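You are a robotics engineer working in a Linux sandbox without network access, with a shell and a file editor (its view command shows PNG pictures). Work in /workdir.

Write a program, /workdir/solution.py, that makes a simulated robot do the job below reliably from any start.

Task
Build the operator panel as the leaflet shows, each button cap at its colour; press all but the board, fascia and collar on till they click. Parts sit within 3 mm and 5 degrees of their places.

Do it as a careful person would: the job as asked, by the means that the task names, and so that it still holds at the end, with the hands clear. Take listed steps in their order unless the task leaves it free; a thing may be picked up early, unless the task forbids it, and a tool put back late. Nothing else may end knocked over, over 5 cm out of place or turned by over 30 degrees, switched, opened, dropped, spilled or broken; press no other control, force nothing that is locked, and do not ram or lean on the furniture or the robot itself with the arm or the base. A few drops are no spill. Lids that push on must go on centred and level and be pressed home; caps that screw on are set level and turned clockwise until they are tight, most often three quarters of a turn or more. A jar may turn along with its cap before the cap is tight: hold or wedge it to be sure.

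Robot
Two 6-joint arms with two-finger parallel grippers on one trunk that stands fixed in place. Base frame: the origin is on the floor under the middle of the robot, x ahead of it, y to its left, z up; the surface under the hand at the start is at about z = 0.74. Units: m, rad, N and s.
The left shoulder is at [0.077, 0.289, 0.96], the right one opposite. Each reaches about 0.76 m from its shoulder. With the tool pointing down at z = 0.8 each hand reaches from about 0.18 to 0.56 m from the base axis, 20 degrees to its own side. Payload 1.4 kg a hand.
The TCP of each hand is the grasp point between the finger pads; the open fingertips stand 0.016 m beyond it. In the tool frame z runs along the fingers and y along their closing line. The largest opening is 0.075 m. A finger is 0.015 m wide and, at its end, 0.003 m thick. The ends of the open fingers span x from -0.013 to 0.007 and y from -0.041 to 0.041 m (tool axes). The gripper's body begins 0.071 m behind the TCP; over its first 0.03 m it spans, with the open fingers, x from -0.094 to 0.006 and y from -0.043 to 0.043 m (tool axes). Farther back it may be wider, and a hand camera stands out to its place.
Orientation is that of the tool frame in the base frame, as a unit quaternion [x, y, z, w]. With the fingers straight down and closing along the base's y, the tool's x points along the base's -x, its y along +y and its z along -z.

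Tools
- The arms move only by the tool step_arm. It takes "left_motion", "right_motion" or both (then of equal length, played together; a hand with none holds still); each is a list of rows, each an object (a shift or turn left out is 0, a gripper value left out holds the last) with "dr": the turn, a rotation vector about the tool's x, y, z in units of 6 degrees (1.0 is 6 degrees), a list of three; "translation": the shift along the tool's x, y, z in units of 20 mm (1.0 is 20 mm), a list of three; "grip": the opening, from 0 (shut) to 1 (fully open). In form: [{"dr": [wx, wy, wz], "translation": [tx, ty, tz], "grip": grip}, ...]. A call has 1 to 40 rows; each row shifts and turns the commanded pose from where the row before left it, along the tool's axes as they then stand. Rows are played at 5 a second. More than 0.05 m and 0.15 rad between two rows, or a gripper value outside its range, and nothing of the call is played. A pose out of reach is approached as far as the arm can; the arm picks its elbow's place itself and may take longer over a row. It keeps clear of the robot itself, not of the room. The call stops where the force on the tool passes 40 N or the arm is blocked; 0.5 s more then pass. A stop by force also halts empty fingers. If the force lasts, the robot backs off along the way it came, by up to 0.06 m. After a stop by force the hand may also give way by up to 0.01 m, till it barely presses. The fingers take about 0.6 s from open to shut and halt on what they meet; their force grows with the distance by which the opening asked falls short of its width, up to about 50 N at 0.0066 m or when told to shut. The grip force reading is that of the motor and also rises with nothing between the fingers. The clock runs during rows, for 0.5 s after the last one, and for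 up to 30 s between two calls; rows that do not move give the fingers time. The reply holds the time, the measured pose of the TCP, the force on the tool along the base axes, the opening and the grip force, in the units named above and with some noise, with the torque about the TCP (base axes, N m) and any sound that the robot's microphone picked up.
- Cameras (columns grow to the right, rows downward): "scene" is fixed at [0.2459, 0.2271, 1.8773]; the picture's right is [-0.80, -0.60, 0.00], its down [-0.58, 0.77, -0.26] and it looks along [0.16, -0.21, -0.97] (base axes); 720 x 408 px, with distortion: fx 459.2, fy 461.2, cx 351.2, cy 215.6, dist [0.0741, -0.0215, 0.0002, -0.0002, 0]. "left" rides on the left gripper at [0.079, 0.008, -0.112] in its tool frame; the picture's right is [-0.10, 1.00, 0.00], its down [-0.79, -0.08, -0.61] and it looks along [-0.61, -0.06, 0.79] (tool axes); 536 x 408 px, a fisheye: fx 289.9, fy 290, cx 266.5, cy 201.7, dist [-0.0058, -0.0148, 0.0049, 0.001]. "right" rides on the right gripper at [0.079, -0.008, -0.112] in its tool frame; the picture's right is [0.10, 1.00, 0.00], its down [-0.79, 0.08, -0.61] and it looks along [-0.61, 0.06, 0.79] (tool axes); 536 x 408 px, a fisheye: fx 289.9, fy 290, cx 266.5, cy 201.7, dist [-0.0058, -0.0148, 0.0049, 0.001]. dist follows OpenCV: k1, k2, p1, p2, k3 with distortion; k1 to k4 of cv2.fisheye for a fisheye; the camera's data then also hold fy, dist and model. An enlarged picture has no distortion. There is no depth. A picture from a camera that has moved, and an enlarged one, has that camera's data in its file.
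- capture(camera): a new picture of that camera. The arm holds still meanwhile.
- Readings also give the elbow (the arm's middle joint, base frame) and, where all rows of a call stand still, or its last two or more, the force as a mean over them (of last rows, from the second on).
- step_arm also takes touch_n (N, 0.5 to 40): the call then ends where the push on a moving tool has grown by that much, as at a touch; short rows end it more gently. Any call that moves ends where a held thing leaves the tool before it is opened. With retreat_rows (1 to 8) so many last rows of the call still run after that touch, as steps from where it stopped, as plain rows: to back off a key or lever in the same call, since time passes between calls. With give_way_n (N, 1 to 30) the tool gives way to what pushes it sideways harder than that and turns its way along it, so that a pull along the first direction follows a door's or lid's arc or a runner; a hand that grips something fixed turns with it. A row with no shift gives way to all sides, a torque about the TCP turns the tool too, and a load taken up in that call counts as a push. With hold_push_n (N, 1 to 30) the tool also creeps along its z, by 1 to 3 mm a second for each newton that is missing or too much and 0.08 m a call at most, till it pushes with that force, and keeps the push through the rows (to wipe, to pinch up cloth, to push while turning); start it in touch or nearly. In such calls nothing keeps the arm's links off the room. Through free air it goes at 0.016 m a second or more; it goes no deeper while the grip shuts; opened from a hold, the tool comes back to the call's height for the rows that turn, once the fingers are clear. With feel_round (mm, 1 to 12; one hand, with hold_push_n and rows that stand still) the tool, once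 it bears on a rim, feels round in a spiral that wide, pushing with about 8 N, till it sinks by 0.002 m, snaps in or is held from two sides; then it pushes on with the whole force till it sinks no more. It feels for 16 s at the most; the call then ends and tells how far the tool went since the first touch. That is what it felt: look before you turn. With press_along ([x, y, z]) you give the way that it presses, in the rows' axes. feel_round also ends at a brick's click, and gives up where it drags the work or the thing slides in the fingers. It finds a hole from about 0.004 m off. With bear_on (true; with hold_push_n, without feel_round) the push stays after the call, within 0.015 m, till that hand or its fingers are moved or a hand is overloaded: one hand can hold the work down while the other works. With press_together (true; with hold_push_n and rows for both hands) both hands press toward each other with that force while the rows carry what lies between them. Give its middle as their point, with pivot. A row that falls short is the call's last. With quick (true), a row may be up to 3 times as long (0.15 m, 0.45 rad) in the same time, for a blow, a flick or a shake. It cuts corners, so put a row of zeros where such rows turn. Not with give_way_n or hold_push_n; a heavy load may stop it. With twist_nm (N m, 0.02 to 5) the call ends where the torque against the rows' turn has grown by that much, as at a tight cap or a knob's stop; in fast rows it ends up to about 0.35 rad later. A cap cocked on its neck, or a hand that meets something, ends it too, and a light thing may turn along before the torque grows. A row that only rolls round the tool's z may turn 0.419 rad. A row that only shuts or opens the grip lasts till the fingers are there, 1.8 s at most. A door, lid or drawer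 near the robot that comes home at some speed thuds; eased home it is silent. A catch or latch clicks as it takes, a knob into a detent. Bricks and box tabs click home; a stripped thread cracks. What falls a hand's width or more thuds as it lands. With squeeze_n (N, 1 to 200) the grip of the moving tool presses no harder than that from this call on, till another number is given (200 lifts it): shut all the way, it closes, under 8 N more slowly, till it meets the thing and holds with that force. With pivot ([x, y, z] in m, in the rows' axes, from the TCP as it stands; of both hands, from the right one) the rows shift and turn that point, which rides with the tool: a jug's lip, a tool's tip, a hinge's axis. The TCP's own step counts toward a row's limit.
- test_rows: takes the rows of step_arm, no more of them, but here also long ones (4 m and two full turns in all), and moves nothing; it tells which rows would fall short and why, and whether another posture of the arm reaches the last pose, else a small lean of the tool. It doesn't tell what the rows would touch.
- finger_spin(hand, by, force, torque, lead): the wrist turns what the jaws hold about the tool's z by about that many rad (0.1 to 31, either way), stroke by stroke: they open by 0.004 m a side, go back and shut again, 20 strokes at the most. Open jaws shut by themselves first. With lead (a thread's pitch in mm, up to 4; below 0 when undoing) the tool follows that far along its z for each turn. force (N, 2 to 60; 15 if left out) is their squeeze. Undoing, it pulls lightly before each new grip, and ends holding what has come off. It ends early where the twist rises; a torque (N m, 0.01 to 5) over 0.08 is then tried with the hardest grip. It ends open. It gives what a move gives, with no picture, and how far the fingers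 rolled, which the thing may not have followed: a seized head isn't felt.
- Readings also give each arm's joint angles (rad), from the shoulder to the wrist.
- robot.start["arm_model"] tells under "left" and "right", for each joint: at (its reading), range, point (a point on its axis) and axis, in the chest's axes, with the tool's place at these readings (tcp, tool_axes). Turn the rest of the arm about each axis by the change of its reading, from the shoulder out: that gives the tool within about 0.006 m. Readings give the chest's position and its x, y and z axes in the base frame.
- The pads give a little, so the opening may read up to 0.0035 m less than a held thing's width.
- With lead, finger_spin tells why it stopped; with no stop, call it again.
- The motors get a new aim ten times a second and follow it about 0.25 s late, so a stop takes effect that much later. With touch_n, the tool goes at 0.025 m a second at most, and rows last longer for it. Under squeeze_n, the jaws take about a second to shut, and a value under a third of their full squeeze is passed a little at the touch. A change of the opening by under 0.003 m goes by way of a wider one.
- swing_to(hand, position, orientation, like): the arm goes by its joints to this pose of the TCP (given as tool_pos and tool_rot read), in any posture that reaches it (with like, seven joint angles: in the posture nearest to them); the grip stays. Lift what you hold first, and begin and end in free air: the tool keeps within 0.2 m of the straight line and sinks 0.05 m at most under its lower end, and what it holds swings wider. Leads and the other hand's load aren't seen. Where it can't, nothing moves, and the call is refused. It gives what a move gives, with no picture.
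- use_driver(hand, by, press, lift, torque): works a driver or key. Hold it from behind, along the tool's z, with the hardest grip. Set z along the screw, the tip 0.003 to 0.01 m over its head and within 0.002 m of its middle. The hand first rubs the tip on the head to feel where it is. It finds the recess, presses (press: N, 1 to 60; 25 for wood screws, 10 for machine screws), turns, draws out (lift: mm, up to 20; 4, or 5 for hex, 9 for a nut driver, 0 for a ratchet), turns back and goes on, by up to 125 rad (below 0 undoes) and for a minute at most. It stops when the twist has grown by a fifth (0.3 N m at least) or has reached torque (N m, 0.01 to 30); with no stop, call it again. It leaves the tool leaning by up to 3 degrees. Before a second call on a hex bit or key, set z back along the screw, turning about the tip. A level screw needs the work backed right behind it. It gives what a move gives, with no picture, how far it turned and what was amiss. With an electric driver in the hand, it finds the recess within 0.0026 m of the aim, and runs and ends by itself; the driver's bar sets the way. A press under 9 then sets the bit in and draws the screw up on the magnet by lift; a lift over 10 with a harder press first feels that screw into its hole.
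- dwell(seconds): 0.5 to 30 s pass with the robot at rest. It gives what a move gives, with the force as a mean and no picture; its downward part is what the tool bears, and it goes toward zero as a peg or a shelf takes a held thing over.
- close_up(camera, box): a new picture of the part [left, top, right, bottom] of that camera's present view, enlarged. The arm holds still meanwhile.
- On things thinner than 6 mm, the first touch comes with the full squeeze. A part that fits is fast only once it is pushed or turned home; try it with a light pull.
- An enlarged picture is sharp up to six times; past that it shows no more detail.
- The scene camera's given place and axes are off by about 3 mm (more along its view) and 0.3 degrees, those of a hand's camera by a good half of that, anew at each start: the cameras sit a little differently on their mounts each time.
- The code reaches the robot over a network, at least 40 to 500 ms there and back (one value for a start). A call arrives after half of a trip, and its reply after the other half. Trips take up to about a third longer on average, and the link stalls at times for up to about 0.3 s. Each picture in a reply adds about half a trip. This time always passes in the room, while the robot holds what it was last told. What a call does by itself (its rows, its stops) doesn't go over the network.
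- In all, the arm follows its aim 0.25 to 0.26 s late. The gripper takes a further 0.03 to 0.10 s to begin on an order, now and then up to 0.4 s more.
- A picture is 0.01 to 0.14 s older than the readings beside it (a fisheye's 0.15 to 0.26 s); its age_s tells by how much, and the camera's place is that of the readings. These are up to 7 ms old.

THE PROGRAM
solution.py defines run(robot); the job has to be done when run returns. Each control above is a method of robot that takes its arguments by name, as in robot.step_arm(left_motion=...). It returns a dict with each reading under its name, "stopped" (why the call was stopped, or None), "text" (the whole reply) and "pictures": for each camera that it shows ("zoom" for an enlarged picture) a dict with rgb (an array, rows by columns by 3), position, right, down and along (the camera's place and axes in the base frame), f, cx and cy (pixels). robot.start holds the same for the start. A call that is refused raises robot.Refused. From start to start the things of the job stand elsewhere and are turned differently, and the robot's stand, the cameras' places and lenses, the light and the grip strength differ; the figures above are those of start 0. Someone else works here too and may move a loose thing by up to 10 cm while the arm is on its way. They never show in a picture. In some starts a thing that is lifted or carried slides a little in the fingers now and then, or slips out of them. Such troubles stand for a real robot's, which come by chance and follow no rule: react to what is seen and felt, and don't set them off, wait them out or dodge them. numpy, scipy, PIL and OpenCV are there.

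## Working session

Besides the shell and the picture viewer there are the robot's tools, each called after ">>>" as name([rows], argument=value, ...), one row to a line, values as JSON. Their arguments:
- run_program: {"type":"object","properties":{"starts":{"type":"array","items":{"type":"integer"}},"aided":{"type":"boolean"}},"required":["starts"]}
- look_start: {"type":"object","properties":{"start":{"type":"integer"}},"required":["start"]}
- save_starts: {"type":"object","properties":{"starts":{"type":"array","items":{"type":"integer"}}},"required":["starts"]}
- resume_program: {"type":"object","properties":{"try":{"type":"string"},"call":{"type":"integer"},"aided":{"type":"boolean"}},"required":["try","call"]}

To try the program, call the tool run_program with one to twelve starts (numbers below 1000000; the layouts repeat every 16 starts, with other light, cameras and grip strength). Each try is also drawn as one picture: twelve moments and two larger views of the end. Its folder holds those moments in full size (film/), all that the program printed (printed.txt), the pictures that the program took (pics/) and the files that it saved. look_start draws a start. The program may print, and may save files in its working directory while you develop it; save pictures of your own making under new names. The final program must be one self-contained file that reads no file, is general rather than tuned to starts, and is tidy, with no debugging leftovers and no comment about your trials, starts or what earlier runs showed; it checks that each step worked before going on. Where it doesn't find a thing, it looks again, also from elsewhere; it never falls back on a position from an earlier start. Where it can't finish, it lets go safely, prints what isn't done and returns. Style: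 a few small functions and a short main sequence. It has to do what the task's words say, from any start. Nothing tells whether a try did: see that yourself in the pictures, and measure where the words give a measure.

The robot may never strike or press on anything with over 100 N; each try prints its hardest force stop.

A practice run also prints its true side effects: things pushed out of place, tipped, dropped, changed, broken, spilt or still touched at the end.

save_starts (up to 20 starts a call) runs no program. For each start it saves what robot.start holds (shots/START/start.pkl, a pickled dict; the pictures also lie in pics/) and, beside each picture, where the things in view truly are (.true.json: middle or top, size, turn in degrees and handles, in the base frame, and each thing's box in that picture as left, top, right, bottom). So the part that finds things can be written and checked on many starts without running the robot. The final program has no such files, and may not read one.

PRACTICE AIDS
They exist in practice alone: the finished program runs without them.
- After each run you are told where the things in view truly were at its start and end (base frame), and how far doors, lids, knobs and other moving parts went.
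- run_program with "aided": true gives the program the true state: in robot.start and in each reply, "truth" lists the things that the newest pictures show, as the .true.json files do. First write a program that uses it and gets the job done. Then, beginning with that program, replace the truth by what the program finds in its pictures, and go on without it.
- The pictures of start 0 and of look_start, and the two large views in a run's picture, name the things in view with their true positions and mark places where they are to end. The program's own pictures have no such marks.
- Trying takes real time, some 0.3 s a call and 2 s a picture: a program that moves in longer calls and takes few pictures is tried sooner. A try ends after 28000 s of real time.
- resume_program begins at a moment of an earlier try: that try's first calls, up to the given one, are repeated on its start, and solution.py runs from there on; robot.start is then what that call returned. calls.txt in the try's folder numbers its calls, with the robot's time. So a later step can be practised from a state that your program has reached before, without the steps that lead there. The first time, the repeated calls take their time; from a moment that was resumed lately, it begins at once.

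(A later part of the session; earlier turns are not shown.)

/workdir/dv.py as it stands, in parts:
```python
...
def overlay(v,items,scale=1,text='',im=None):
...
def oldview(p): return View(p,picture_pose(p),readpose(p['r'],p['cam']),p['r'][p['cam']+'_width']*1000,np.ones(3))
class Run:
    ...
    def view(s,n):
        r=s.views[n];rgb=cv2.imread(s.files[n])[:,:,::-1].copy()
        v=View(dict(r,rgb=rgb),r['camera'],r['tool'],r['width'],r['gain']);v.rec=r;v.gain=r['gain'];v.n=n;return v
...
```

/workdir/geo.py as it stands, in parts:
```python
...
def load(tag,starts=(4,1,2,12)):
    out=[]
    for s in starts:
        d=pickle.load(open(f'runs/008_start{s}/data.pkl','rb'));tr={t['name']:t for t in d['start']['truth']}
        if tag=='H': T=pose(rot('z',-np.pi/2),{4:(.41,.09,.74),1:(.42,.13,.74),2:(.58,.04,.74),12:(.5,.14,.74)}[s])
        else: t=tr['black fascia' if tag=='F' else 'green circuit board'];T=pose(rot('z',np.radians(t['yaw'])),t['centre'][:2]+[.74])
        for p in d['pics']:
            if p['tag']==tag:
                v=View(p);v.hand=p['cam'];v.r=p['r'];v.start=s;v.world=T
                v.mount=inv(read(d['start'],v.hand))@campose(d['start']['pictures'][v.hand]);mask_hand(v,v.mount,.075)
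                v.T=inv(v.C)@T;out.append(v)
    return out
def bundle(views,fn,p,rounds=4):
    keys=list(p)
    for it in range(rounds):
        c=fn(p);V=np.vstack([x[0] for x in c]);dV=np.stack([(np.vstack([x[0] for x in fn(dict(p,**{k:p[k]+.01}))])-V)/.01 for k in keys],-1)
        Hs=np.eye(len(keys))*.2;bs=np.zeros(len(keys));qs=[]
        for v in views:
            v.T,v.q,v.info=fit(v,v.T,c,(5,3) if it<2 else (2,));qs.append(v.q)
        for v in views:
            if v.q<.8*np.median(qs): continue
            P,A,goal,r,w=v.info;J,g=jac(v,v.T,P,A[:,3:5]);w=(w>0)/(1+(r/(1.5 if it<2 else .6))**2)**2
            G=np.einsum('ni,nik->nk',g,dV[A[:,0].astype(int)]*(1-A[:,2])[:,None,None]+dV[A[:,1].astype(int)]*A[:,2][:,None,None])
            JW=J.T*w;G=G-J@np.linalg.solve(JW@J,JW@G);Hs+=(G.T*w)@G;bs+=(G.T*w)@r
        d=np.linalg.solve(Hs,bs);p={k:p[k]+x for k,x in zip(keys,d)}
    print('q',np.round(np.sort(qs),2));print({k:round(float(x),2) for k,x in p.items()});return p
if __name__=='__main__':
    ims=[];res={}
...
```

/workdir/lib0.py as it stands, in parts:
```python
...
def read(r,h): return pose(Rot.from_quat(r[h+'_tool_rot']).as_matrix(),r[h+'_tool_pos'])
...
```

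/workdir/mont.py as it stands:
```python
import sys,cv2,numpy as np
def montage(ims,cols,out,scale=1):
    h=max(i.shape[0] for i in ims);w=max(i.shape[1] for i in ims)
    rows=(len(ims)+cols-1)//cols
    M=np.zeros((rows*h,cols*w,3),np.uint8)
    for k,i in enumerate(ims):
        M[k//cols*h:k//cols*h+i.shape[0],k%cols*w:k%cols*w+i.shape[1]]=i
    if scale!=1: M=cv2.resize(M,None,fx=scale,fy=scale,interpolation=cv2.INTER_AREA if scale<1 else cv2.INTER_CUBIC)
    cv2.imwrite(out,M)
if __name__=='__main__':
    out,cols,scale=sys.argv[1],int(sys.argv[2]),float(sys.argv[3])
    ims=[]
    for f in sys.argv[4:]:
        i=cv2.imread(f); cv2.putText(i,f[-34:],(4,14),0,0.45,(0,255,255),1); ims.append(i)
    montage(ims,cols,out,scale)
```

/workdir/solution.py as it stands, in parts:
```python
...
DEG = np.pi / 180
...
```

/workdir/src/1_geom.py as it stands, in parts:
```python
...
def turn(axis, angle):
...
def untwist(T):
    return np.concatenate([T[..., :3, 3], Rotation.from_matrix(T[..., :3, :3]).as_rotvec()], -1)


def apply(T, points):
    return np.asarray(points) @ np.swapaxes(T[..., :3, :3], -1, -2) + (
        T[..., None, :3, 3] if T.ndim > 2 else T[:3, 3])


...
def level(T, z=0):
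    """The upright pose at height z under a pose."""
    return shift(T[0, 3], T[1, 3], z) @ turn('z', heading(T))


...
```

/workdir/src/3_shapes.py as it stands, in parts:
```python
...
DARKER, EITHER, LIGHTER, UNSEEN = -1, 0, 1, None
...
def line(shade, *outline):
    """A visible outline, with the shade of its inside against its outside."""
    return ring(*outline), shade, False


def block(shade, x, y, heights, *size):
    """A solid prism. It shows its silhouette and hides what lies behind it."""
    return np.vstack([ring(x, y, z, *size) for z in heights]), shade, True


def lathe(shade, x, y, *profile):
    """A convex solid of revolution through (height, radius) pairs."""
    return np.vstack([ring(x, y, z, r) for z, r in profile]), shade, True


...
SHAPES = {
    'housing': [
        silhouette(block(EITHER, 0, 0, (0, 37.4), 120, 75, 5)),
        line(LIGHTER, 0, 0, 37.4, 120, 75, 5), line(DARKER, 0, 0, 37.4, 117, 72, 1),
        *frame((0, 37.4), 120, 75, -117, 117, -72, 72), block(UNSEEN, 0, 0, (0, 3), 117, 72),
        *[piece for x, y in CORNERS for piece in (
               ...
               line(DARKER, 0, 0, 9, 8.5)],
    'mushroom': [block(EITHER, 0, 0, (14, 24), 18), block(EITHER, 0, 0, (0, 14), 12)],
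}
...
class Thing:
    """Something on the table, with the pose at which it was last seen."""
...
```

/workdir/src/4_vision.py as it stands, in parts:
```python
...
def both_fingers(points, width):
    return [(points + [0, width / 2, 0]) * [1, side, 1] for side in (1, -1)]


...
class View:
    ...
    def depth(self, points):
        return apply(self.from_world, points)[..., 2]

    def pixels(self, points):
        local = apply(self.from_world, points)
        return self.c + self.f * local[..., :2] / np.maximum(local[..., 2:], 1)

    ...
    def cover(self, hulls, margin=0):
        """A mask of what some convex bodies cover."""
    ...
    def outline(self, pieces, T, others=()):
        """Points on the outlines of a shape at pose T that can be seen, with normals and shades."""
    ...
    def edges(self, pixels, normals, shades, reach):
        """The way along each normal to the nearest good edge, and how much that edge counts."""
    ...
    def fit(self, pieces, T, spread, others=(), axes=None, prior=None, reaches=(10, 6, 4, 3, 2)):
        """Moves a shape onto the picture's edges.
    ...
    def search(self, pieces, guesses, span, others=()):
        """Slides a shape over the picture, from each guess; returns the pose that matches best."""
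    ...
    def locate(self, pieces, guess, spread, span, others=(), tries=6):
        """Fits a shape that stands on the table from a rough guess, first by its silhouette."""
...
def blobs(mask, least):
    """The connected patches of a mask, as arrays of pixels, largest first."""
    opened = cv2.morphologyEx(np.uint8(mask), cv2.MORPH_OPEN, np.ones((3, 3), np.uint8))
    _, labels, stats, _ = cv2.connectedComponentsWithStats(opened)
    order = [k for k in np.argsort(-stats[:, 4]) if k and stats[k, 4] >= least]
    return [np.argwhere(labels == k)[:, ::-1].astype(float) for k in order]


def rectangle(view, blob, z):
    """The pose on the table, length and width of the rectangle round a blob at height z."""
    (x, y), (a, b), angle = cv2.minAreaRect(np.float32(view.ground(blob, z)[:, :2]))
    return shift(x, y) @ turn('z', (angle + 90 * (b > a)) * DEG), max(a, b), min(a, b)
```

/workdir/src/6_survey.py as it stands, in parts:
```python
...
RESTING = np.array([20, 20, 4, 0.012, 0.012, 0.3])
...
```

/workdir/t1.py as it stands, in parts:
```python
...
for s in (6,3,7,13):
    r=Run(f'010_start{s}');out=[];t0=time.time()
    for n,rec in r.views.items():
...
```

View /workdir/v/a.png

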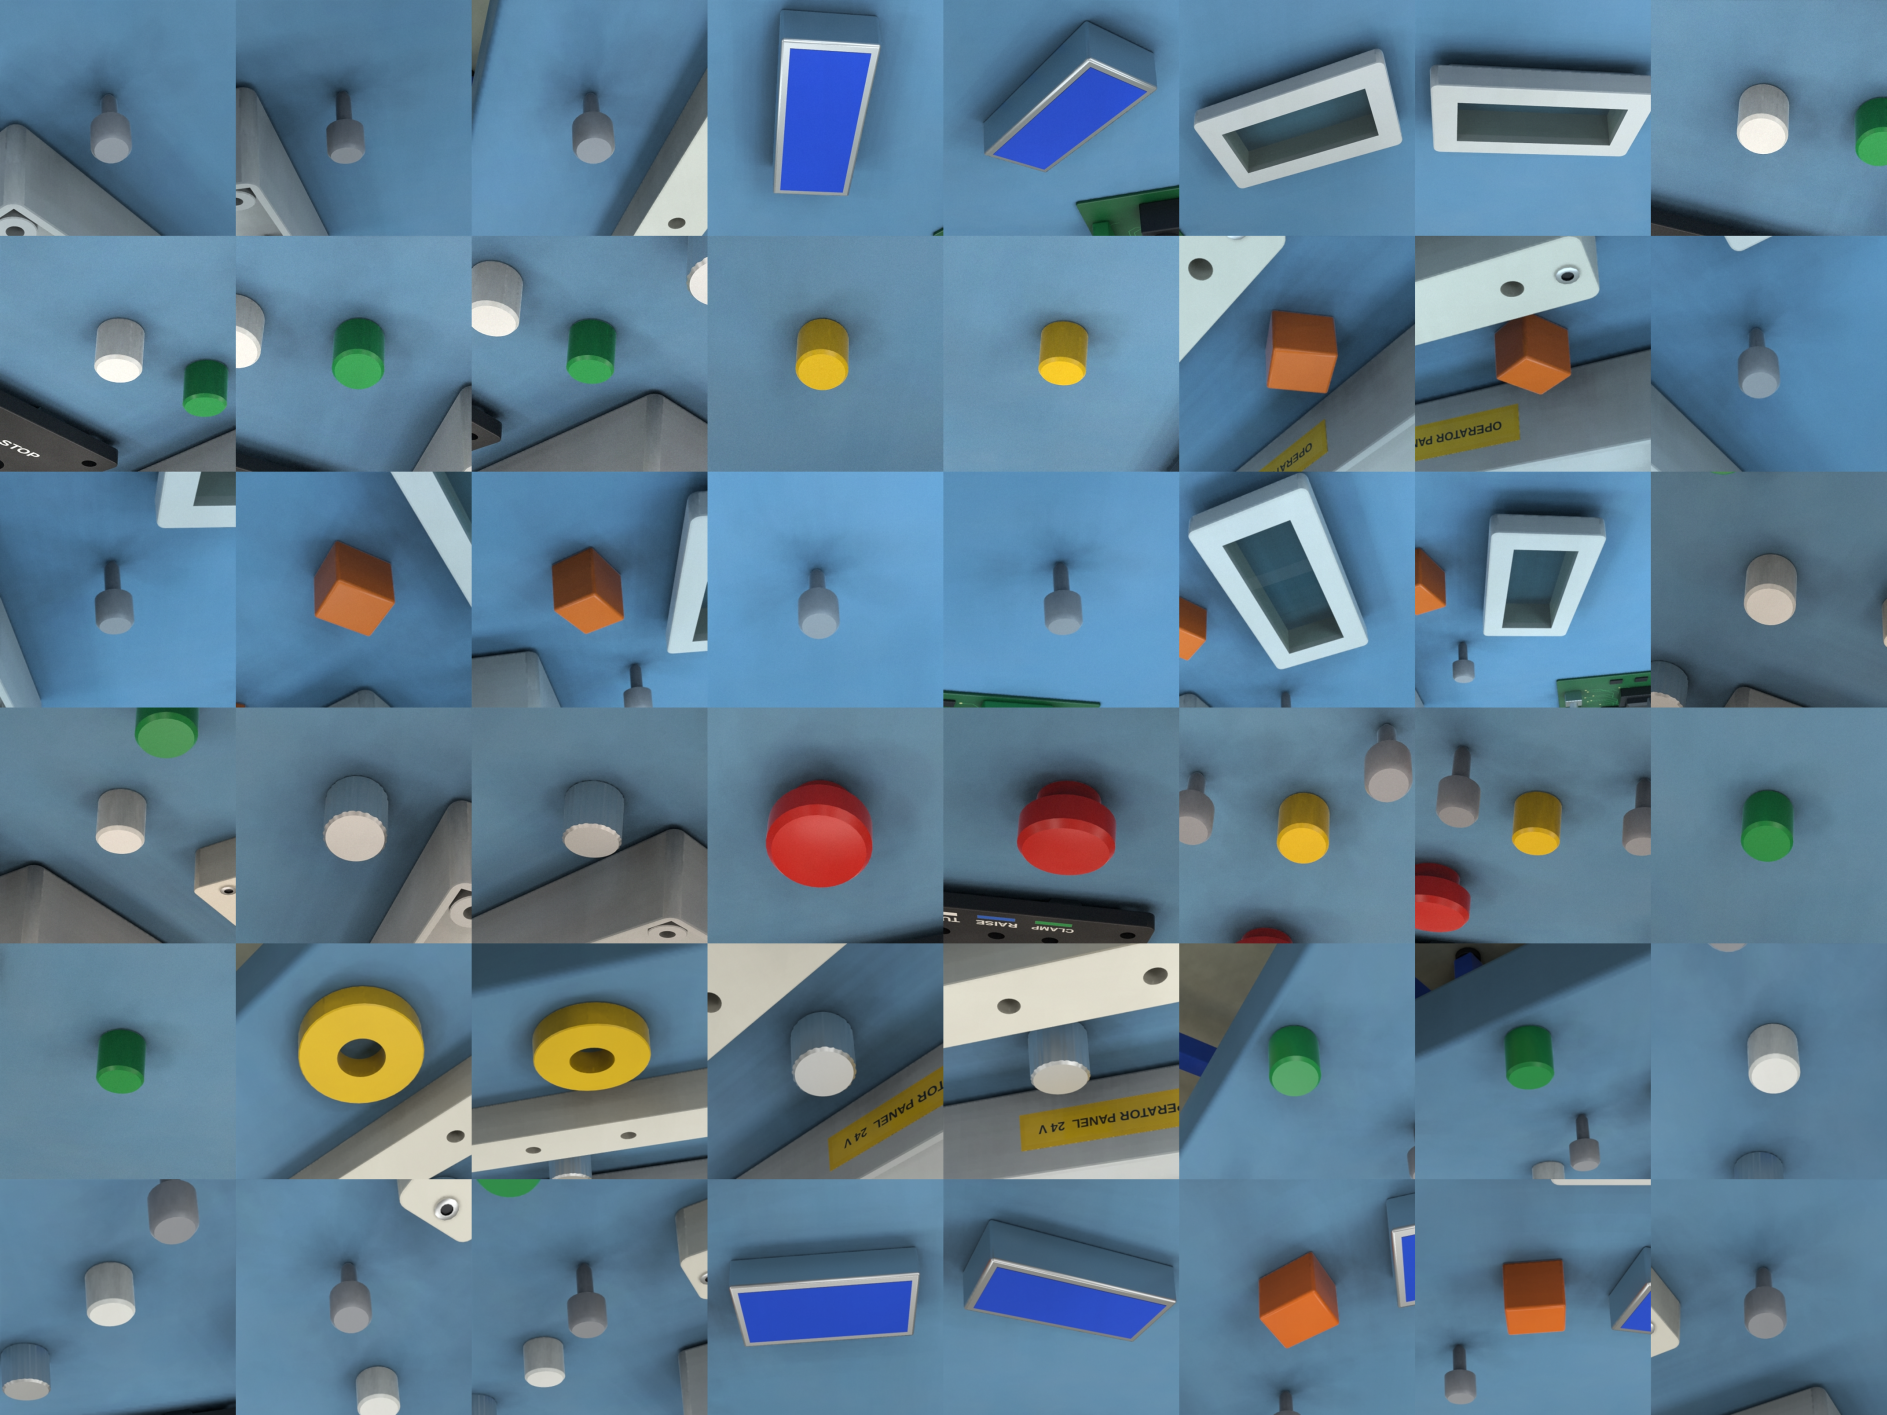

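```bash
cd /workdir; cat > t2.py <<'E'
from dv import *
def shapes(kind,p):
    g=type('g',(),p)
    if kind=='cap': return [lathe(EITHER,0,0,(0,9),(g.h-g.c,9),(g.h,9-g.c2)),line(LIGHTER,0,0,g.h,9-g.c2)]
    if kind=='knob': return [lathe(EITHER,0,0,(0,g.r),(g.h-g.c,g.r),(g.h,g.r-g.c2)),line(EITHER,0,0,g.h,g.r-g.c2)]
    if kind=='rivet': return [lathe(EITHER,0,0,(g.z,7-g.c0),(g.z+g.c0,7),(26-g.c,7),(26,7-g.c)),line(LIGHTER,0,0,26,7-g.c),lathe(DARKER,0,0,(0,g.t),(g.tz,g.r),(g.z,g.r))]
    if kind=='mushroom': return [lathe(EITHER,0,0,(g.z,g.r),(g.z2,g.r),(g.h,g.r2)),line(LIGHTER,0,0,g.h,g.r2),block(EITHER,0,0,(0,g.z),g.s)]
    if kind=='collar': return [block(EITHER,0,0,(0,g.h),22),line(LIGHTER,0,0,g.h,22-g.c),line(DARKER,0,0,g.h,g.r)]
    if kind=='relay': return [block(EITHER,0,0,(0,g.h),11,g.b,g.r),line(LIGHTER,0,0,g.h,11-g.c,g.b-g.c,g.r)]
    if kind=='screen': return [block(EITHER,0,0,(0,g.h),36,g.b,g.r),line(EITHER,0,0,g.h,g.a2,g.b2)]
    if kind=='window': return [block(EITHER,0,0,(g.z,15),44,g.b,g.r),line(LIGHTER,0,0,15,44-g.c,g.b-g.c,g.r),line(DARKER,0,0,15,g.a2,g.b2)]
    if kind=='rack': return [block(EITHER,0,0,(0,g.h),g.a,g.b,g.r),line(LIGHTER,0,0,g.h,g.a-.3,g.b-.3,g.r),*[line(DARKER,x*g.p,0,g.h,g.hr) for x in(-1.5,-.5,.5,1.5)]]
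P=dict(cap=dict(h=16,c=1.5,c2=1.5),knob=dict(r=11,h=19,c=1.5,c2=1.5),rivet=dict(z=13,c0=1,c=1.5,t=1.8,tz=2,r=2.6),mushroom=dict(z=9,r=19,z2=17,h=22,r2=15,s=11),collar=dict(h=9,c=.3,r=8.8),relay=dict(h=19,b=9,r=1.1,c=.3),screen=dict(h=15,b=16,r=1.1,a2=33.5,b2=13.5),window=dict(z=7,b=24,r=3,c=.3,a2=33,b2=13),rack=dict(h=20,a=92,b=12,r=2,p=46,hr=3.4))
for k in P: SHAPES[k]=shapes(k,P[k])
def classify(v):
    T,L,W=v.rec['spot'];c=v.pixels(T[:3,3]+[0,0,10]);m=v.colours
    bs=blobs(~m['bench']&~v.hand,200)
    if not bs: return
    b=min(bs,key=lambda b:norm(b.mean(0)-c));idx=tuple(b.astype(int).T[::-1])
    col=max(m,key=lambda k:m[k][idx].sum());T,L,W=rectangle(v,b,12)
    kinds={'red':['mushroom'],'orange':['cap','relay'],'yellow':['cap','collar'],'green':['cap'],'blue':['cap','screen']}.get(col,['cap','knob','rivet','window','rack','screen'])
    best=(0,)
    for k in kinds:
        th=Thing(k,T)
        if not .45<th.size[0]/L<1.3: continue
        G=T@turn('z',np.arange(0,180,6 if k=='relay' else 180)*DEG) if th.round or k=='relay' else T@turn('z',np.arange(-12,13,3)*DEG)
        U=v.search(th.pieces,G,12);U,q,cov=v.fit(th.pieces,U,RESTING*[1,1,.4,1,1,1])
        if q>best[0]:best=(q,k,U)
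    return best
if __name__=='__main__':
    V={k:[] for k in P}
    for s in (3,7,13):
        r=Run(f'010_start{s}')
        for n,rec in r.views.items():
            if 'spot' in rec:
                v=r.view(n);b=classify(v)
                if b and b[0]>.45: v.T=b[2];v.T0=level(v.T);V[b[1]].append(v)
    ims=[]
    for k,p in P.items():
        keys=list(p);vs=V[k]
        for it in range(8):
            c=shapes(k,p);Hs=np.eye(len(keys))*.02;bs=np.zeros(len(keys))
            for v in vs: v.T,v.q,_=v.fit(c,v.T,np.array([20,20,1.5,.005,.005,.3]),prior=level(v.T),reaches=(8,5) if it<3 else(3,2))
            qm=np.median([v.q for v in vs])
            for v in vs:
                if v.q<.85*qm: continue
                reach=8 if it<2 else 4 if it<5 else 2
                Pn,n,sh=v.outline(c,v.T);uv=v.pixels(apply(v.T,Pn));way,w=v.edges(uv,n,sh,reach);w=w/(1+(way/(reach/2.5))**2)**2*60/len(w)
                # nearest model vertex pair gives the derivative
                V0=np.vstack([x[0] for x in c]);dV=np.stack([(np.vstack([x[0] for x in shapes(k,dict(p,**{a:p[a]+.001}))])-V0)/.001 for a in keys],-1)
                d=norm(Pn[:,None]-V0,axis=2)
                A=V0[:,None];B=V0[None]
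                D=[]
                for pt in Pn:
                    u=V0-pt;nu=norm(u,axis=1)+1e-9;cs=(u@u.T)/nu/nu[:,None];cs=cs+1e-7*(nu+nu[:,None]);i,j=np.unravel_index(cs.argmin(),cs.shape);t=nu[i]/(nu[i]+nu[j]);D.append(dV[i]*(1-t)+dV[j]*t)
                g=np.c_[v.f*n,-((uv-v.c)*n).sum(1)]/v.depth(apply(v.T,Pn))[:,None]@(v.from_world@v.T)[:3,:3]
                J=np.c_[g,np.cross(Pn,g)];G=np.einsum('ni,nik->nk',g,np.array(D));JW=J.T*w;K=np.diag(1/np.array([20,20,1.5,.005,.005,.3])**2)
                N=inv(JW@J+K);C=(G.T*w)@J;e=untwist(inv(level(v.T))@v.T)
                Hs+=(G.T*w)@G-C@N@C.T;bs+=(G.T*w)@way-C@N@(JW@way-K@e)
            d=np.linalg.solve(Hs,bs);p={a:max(p[a]+x,1.01) if a=='r' else p[a]+x for a,x in zip(keys,d)}
        print(k,len(vs),{a:round(float(x),2) for a,x in p.items()},'q',np.percentile([v.q for v in vs],[10,50,90]),'z %.1f+-%.1f'%(np.median([v.T[2,3] for v in vs]),np.std([v.T[2,3] for v in vs])))
        near=sorted([v for v in vs if v.q>=.85*qm],key=lambda v:v.eye[2])[:1]
        ims+=[overlay(v,[(shapes(k,p),v.T)],2)[236:836,236:836] if k in('cap','knob','rivet','relay','mushroom') else overlay(v,[(shapes(k,p),v.T)]) for v in near]
    montage(ims,3,'v/a.png',.9)
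E
time python t2.py
```

```text
cap 90 {'h': 15.54, 'c': 1.3, 'c2': 0.99} q [0.77 0.93 0.98] z -0.0+-0.3
knob 24 {'r': 10.95, 'h': 17.27, 'c': 4.64, 'c2': 0.92} q [0.83 0.93 0.97] z -0.0+-0.5
rivet 55 {'z': 15.21, 'c0': 0.44, 'c': 1.22, 't': 2.24, 'tz': 5.11, 'r': 2.68} q [0.85 0.91 0.98] z -0.1+-0.2
numpy/_core/fromnumeric.py:3860: RuntimeWarning: Mean of empty slice.
  return _methods._mean(a, axis=axis, dtype=dtype,
numpy/_core/_methods.py:144: RuntimeWarning: invalid value encountered in scalar divide
  ret = ret.dtype.type(ret / rcount)
Traceback (most recent call last):
  File "/workdir/t2.py", line 61, in <module>
    print(k,len(vs),{a:round(float(x),2) for a,x in p.items()},'q',np.percentile([v.q for v in vs],[10,50,90]),'z %.1f+-%.1f'%(np.median([v.T[2,3] for v in vs]),np.std([v.T[2,3] for v in vs])))
                                                                   ~~~~~~~~~~~~~^^^^^^^^^^^^^^^^^^^^^^^^^^^^^^
IndexError: index -1 is out of bounds for axis 0 with size 0

real	0m42.661s
user	0m42.689s
sys	0m2.133s
```

View /workdir/v/a.png

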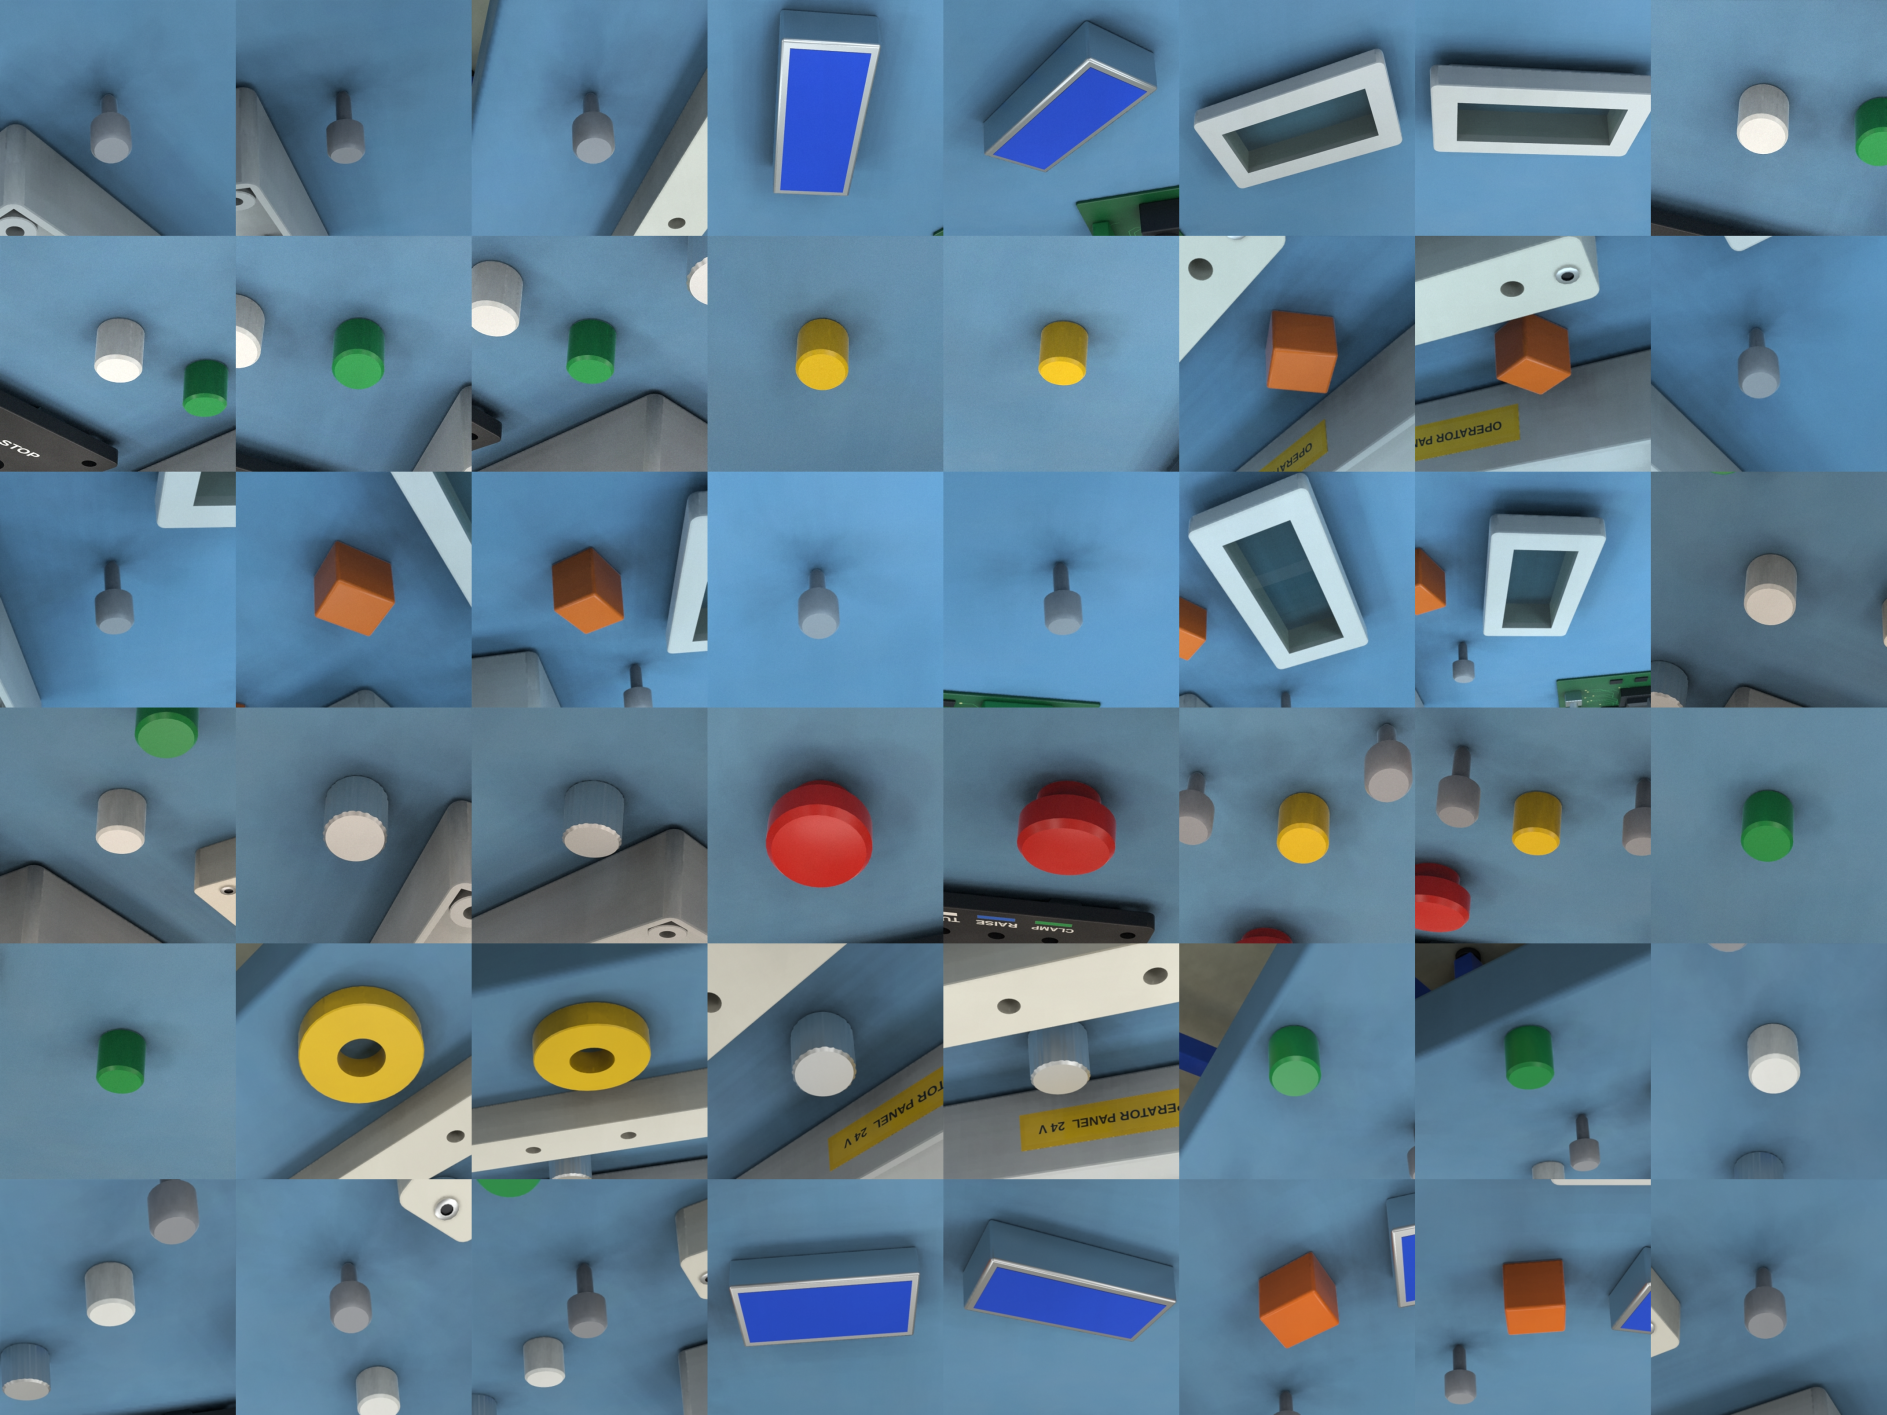

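```bash
cd /workdir; sed -i "s/if b and b\[0\]>.45/if b and b[0]>(.1 if b[1:2]==('mushroom',) else .45)/; s/mushroom=dict(z=9,r=19,z2=17,h=22,r2=15,s=11)/mushroom=dict(z=12,r=19,z2=21,h=25,r2=17,s=12)/; s/    for k,p in P.items():/    for k,p in list(P.items())[3:]+[('knob',P['knob']),('rivet',P['rivet'])]:/; s/reach=8 if it<2/reach=14 if it<3/; s/reaches=(8,5) if it<3/reaches=(14,8) if it<3/" t2.py; python t2.py 2>&1 | tail -12
```

```text
mushroom 17 {'z': 9.36, 'r': 17.93, 'z2': 18.37, 'h': 21.07, 'r2': 15.98, 's': 11.88} q [0.08 0.78 0.96] z 0.1+-0.4
collar 11 {'h': 8.26, 'c': 0.02, 'r': 8.52} q [0.97 0.99 0.99] z -0.4+-0.4
relay 24 {'h': 17.79, 'b': 8.92, 'r': 1.26, 'c': 0.08} q [0.88 0.96 1.  ] z -0.4+-0.4
screen 14 {'h': 15.38, 'b': 14.99, 'r': 1.07, 'a2': 33.82, 'b2': 12.99} q [0.69 0.82 0.88] z -0.2+-0.4
window 13 {'z': 6.47, 'b': 23.89, 'r': 3.13, 'c': 0.03, 'a2': 33.96, 'b2': 13.92} q [0.95 0.99 1.  ] z -1.3+-0.8
rack 5 {'h': 1.52, 'a': 95.38, 'b': 14.69, 'r': 4.73, 'p': 46.82, 'hr': 3.4} q [0.11 0.38 0.72] z 0.0+-0.2
knob 24 {'r': 10.93, 'h': 17.32, 'c': 6.26, 'c2': 0.91} q [0.86 0.93 0.97] z -0.1+-0.3
rivet 55 {'z': 15.32, 'c0': 0.32, 'c': 1.22, 't': 2.03, 'tz': 0.54, 'r': 2.59} q [0.85 0.91 0.97] z -0.1+-0.2
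```

View /workdir/v/a.png

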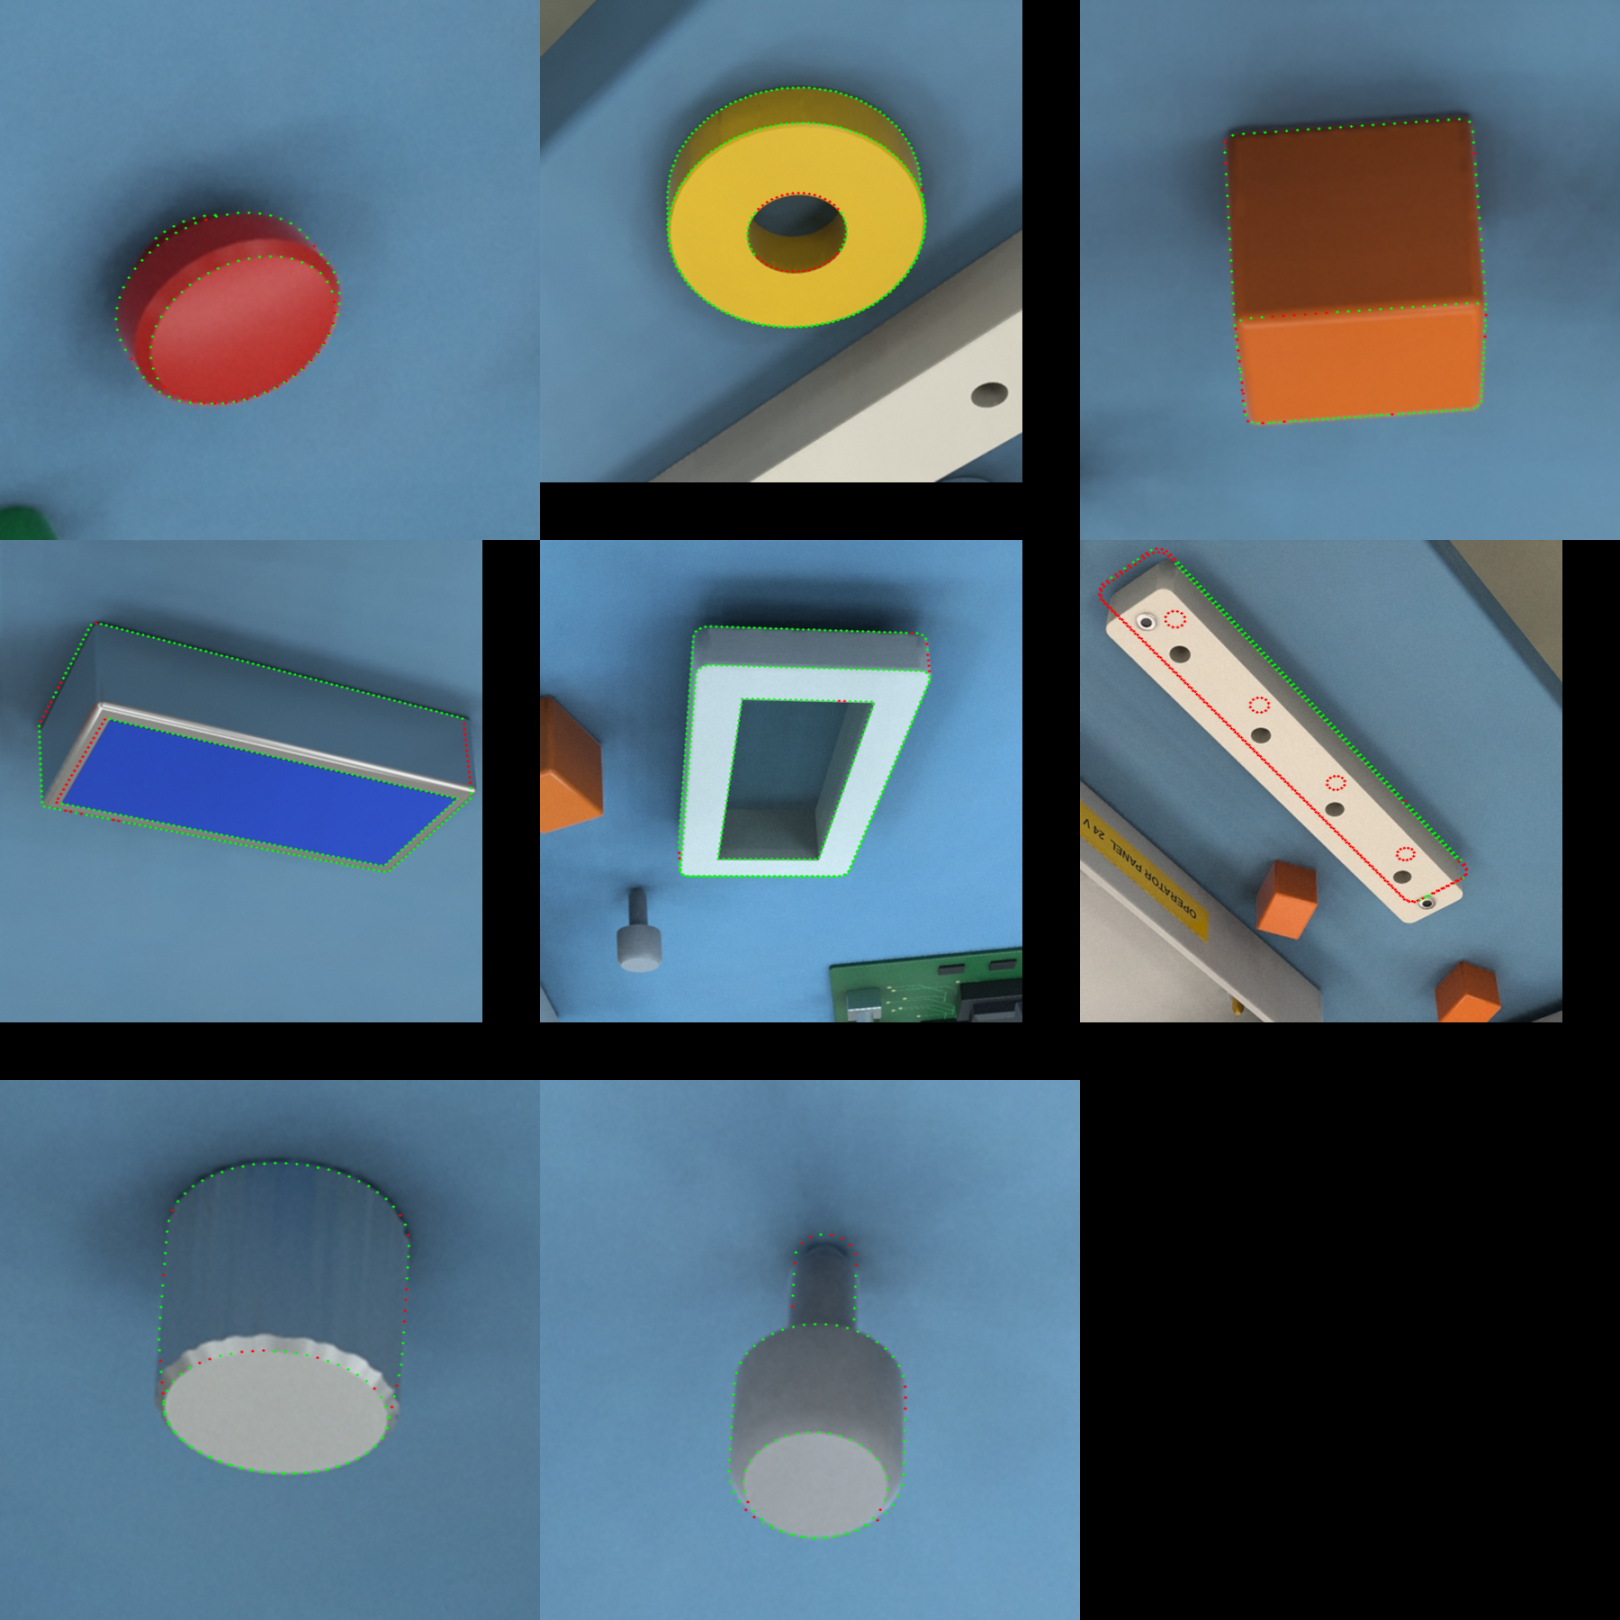

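```bash
cd /workdir; cat > t3.py <<'E'
from dv import *
from scipy.optimize import minimize
def bundle(vs,fn,p,spread,rounds=(12,12,8,8,5,3,3,2,2)):
    keys=list(p);K=np.diag(1/np.square(spread))
    for reach in rounds:
        c=fn(p);Hs=np.eye(len(keys))*.02;bs=np.zeros(len(keys))
        V0=np.vstack([x[0] for x in c]);dV=np.stack([(np.vstack([x[0] for x in fn(dict(p,**{a:p[a]+.001}))])-V0)/.001 for a in keys],-1)
        for v in vs:
            v.T,v.q,_=v.fit(c,v.T,spread,prior=v.prior(v.T),reaches=(reach,reach))
            Pn,n,sh=v.outline(c,v.T)
            if len(Pn)<10: continue
            uv=v.pixels(apply(v.T,Pn));way,w=v.edges(uv,n,sh,reach);w=w/(1+(way/(reach/2.5))**2)**2*60/len(w);D=[]
            for pt in Pn:
                u=V0-pt;nu=norm(u,axis=1)+1e-9;cs=(u@u.T)/nu/nu[:,None]+1e-7*(nu+nu[:,None]);i,j=np.unravel_index(cs.argmin(),cs.shape);t=nu[i]/(nu[i]+nu[j]);D.append(dV[i]*(1-t)+dV[j]*t)
            g=np.c_[v.f*n,-((uv-v.c)*n).sum(1)]/v.depth(apply(v.T,Pn))[:,None]@(v.from_world@v.T)[:3,:3]
            J=np.c_[g,np.cross(Pn,g)];G=np.einsum('ni,nik->nk',g,np.array(D));JW=J.T*w
            N=inv(JW@J+K);C=(G.T*w)@J;e=untwist(inv(v.prior(v.T))@v.T)
            Hs+=(G.T*w)@G-C@N@C.T;bs+=(G.T*w)@way-C@N@(JW@way-K@e)
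        d=np.linalg.solve(Hs,bs);p={a:p[a]+x for a,x in zip(keys,d)}
    print({a:round(float(x),2) for a,x in p.items()},'q',np.array([v.q for v in vs]));return p
if __name__=='__main__':
    R=[Run(f'010_start{s}') for s in(3,7,13)];ims=[]
    def rack(p):
        g=type('g',(),p);return [block(EITHER,0,0,(0,g.h),g.a,g.b,3),line(LIGHTER,0,0,g.h,g.a,g.b,3),*[line(DARKER,x*g.p,0,g.h,g.hr) for x in(-1.5,-.5,.5,1.5)]]
    p=dict(h=18,a=92,b=13,p=46,hr=3.4);vs=[]
    for r in R:
        for n,rec in r.views.items():
            if 'spot' in rec and 170<rec['spot'][1]:
                v=r.view(n);v.prior=level;v.T,q,_=v.locate(rack(p),rec['spot'][0],RESTING,20)
                if q>.4: vs.append(v);print(untwist(inv(r.d['housing'])@v.T).round(2),end='')
    p=bundle(vs,rack,p,RESTING*[1,1,.3,1,1,1]);ims.append(overlay(vs[0],[(rack(p),vs[0].T)]))
    def fing(p):
        g=type('g',(),p)
        P=np.array([[x,y,z] for x,z,t in((3,g.z,g.t0),(-3,g.z,g.t0),(g.x1,g.z-4,g.t1),(g.x2,g.z-4,g.t1),(6.5,0,g.t2),(g.x3,0,g.t2)) for y in(g.y,g.y+t)])
        return [(q,DARKER,False) for q in both_fingers(P,75.1)]+[block(UNSEEN,-10,0,(-20,1),40,60)]
    vs=[]
    for r in R:
        for n,rec in r.views.items():
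            if rec['tag']=='fingers': vs.append(r.view(n))
    for s in (4,1,2,12):
        d=pickle.load(open(f'runs/008_start{s}/data.pkl','rb'));vs+=[oldview(q) for q in d['pics'] if q['tag']=='fingers' and q['r'][q['cam']+'_width']>.07];del d
    p=dict(z=16,t0=1.8,t1=2.4,t2=4,x1=6.4,x2=-7,x3=-18,y=0)
    for v in vs:
        v.hand[:]=False;v.prior=lambda T,v=v:v.tool
        c=fing(p);T=v.search(c,[v.tool],4);m=apply(T,[0,0,10])-apply(v.tool,[0,0,10]);v.T=T
    p=bundle(vs,fing,p,np.array([1.5,1.5,1.5,.002,.002,.003]),(8,8,5,5,3,3,2,2))
    print(np.array([untwist(inv(v.tool)@v.T) for v in vs])*[1,1,1,57,57,57])
    ims+=[overlay(v,[(fing(p),v.T)],2)[300:836,k:k+536] for v,k in((vs[0],0),(vs[0],536),(vs[7],0),(vs[7],536))]
    r=R[0];ims+=[r.view([n for n,v in r.views.items() if v['tag']=='wide'][0]).rgb[:,:,::-1]]
    montage(ims,3,'v/a.png',.8)
E
python t3.py
```

```text
[  -1.24 -155.94   11.68   -0.      0.01    3.14][   0.85 -152.64   14.97    0.     -0.02   -3.14][  -8.91 -153.4    12.68   -0.01    0.02    3.14][   0.21 -153.01   13.85   -0.      0.02    3.14][  -4.05 -148.93   -4.4    -0.02    0.      3.13][  -5.33 -157.14   10.74    0.     -0.01   -3.14][  -0.29 -152.47    9.36    0.      0.01    3.14]{'h': 17.54, 'a': 89.5, 'b': 13.83, 'p': 43.83, 'hr': 3.44} q [0.99 0.99 0.99 0.99 1.   1.   0.99]
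{'z': 16.0, 't0': 1.8, 't1': 2.4, 't2': 4.0, 'x1': 6.4, 'x2': -7.0, 'x3': -18.0, 'y': 0.0} q [0 0 0 0 0 0 0 0 0 0 0 0 0 0 0 0 0 0 0 0]
[[-0.  0.  0.  0.  0. -0.]
 [ 0.  0. -0.  0. -0. -0.]
 [ 0.  0.  0. -0.  0.  0.]
 [ 0.  0.  0. -0.  0. -0.]
 [-0.  0.  0. -0. -0. -0.]
 [ 0.  0.  0. -0.  0. -0.]
 [ 0.  0.  0. -0.  0. -0.]
 [-0.  0.  0. -0. -0. -0.]
 [ 0.  0.  0.  0.  0.  0.]
 [ 0.  0.  0.  0. -0. -0.]
 [ 0.  0. -0.  0.  0.  0.]
 [ 0.  0.  0.  0.  0.  0.]
 [-0.  0.  0.  0. -0.  0.]
 [ 0.  0. -0.  0. -0. -0.]
 [ 0. -0.  0. -0.  0.  0.]
 [ 0. -0.  0. -0.  0.  0.]
 [ 0.  0.  0. -0.  0. -0.]
 [ 0.  0.  0. -0.  0.  0.]
 [ 0.  0.  0.  0. -0. -0.]
 [ 0.  0.  0.  0.  0.  0.]]
```

```bash
cd /workdir; python - <<'E'
s=open('t3.py').read()
s=s.replace("+[block(UNSEEN,-10,0,(-20,1),40,60)]","+[block(UNSEEN,-10,0,(20,21),1,1)]")
s=s.replace("v.hand[:]=False;","v.hand=v.cover([apply(v.tool,[[x,y,z] for x,z in((6.5,1),(6.5,-50),(-100,-50)) for y in(-70,70)])]);")
open('t3.py','w').write(s)
E
python t3.py
```

```text
[  -1.24 -155.94   11.68   -0.      0.01    3.14][   0.85 -152.64   14.97    0.     -0.02   -3.14][  -8.91 -153.4    12.68   -0.01    0.02    3.14][   0.21 -153.01   13.85   -0.      0.02    3.14][  -4.05 -148.93   -4.4    -0.02    0.      3.13][  -5.33 -157.14   10.74    0.     -0.01   -3.14][  -0.29 -152.47    9.36    0.      0.01    3.14]{'h': 17.54, 'a': 89.5, 'b': 13.83, 'p': 43.83, 'hr': 3.44} q [0.99 0.99 0.99 0.99 1.   1.   0.99]
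{'z': 17.3, 't0': 1.8, 't1': 1.6, 't2': 3.7, 'x1': 6.15, 'x2': -39.03, 'x3': -18.0, 'y': 0.85} q [0.85 0.85 0.97 0.97 0.69 0.97 0.58 0.63 0.93 0.96 0.61 0.71 0.92 0.24 1.   0.92 0.97 0.72 1.   0.94]
[[ 3.02 -1.7  -0.46  0.07  0.   -0.12]
 [ 3.06 -1.67 -0.63  0.08  0.   -0.14]
 [-1.06 -0.04  1.29 -0.06  0.    0.12]
 [-0.98 -0.03  1.06 -0.05  0.    0.1 ]
 [-0.25 -1.89  0.88  0.03  0.01 -0.06]
 [-0.01 -1.74  1.04  0.08  0.   -0.17]
 [-2.91  0.46 -0.73 -0.01 -0.    0.02]
 [-3.01  0.44 -0.75 -0.01 -0.    0.02]
 [-1.45 -0.69  0.15  0.06  0.   -0.14]
 [-1.31 -0.62  0.21  0.09 -0.   -0.18]
 [ 0.7  -0.59  0.09 -0.    0.    0.02]
 [ 1.02 -0.6   0.08 -0.02  0.01  0.03]
 [-4.18 -0.76 -0.7   0.02 -0.   -0.05]
 [-1.32 -1.37 -0.27 -0.   -0.    0.01]
 [ 0.26 -0.5  -1.05  0.06  0.   -0.12]
 [-0.34 -0.96 -1.07 -0.03  0.    0.06]
 [ 0.58 -0.22 -1.4   0.06  0.01 -0.13]
 [ 1.58  1.42 -0.43 -0.01  0.    0.  ]
 [ 0.44 -1.78 -1.41  0.06  0.   -0.06]
 [ 0.43  1.08  1.36 -0.05  0.    0.09]]
```

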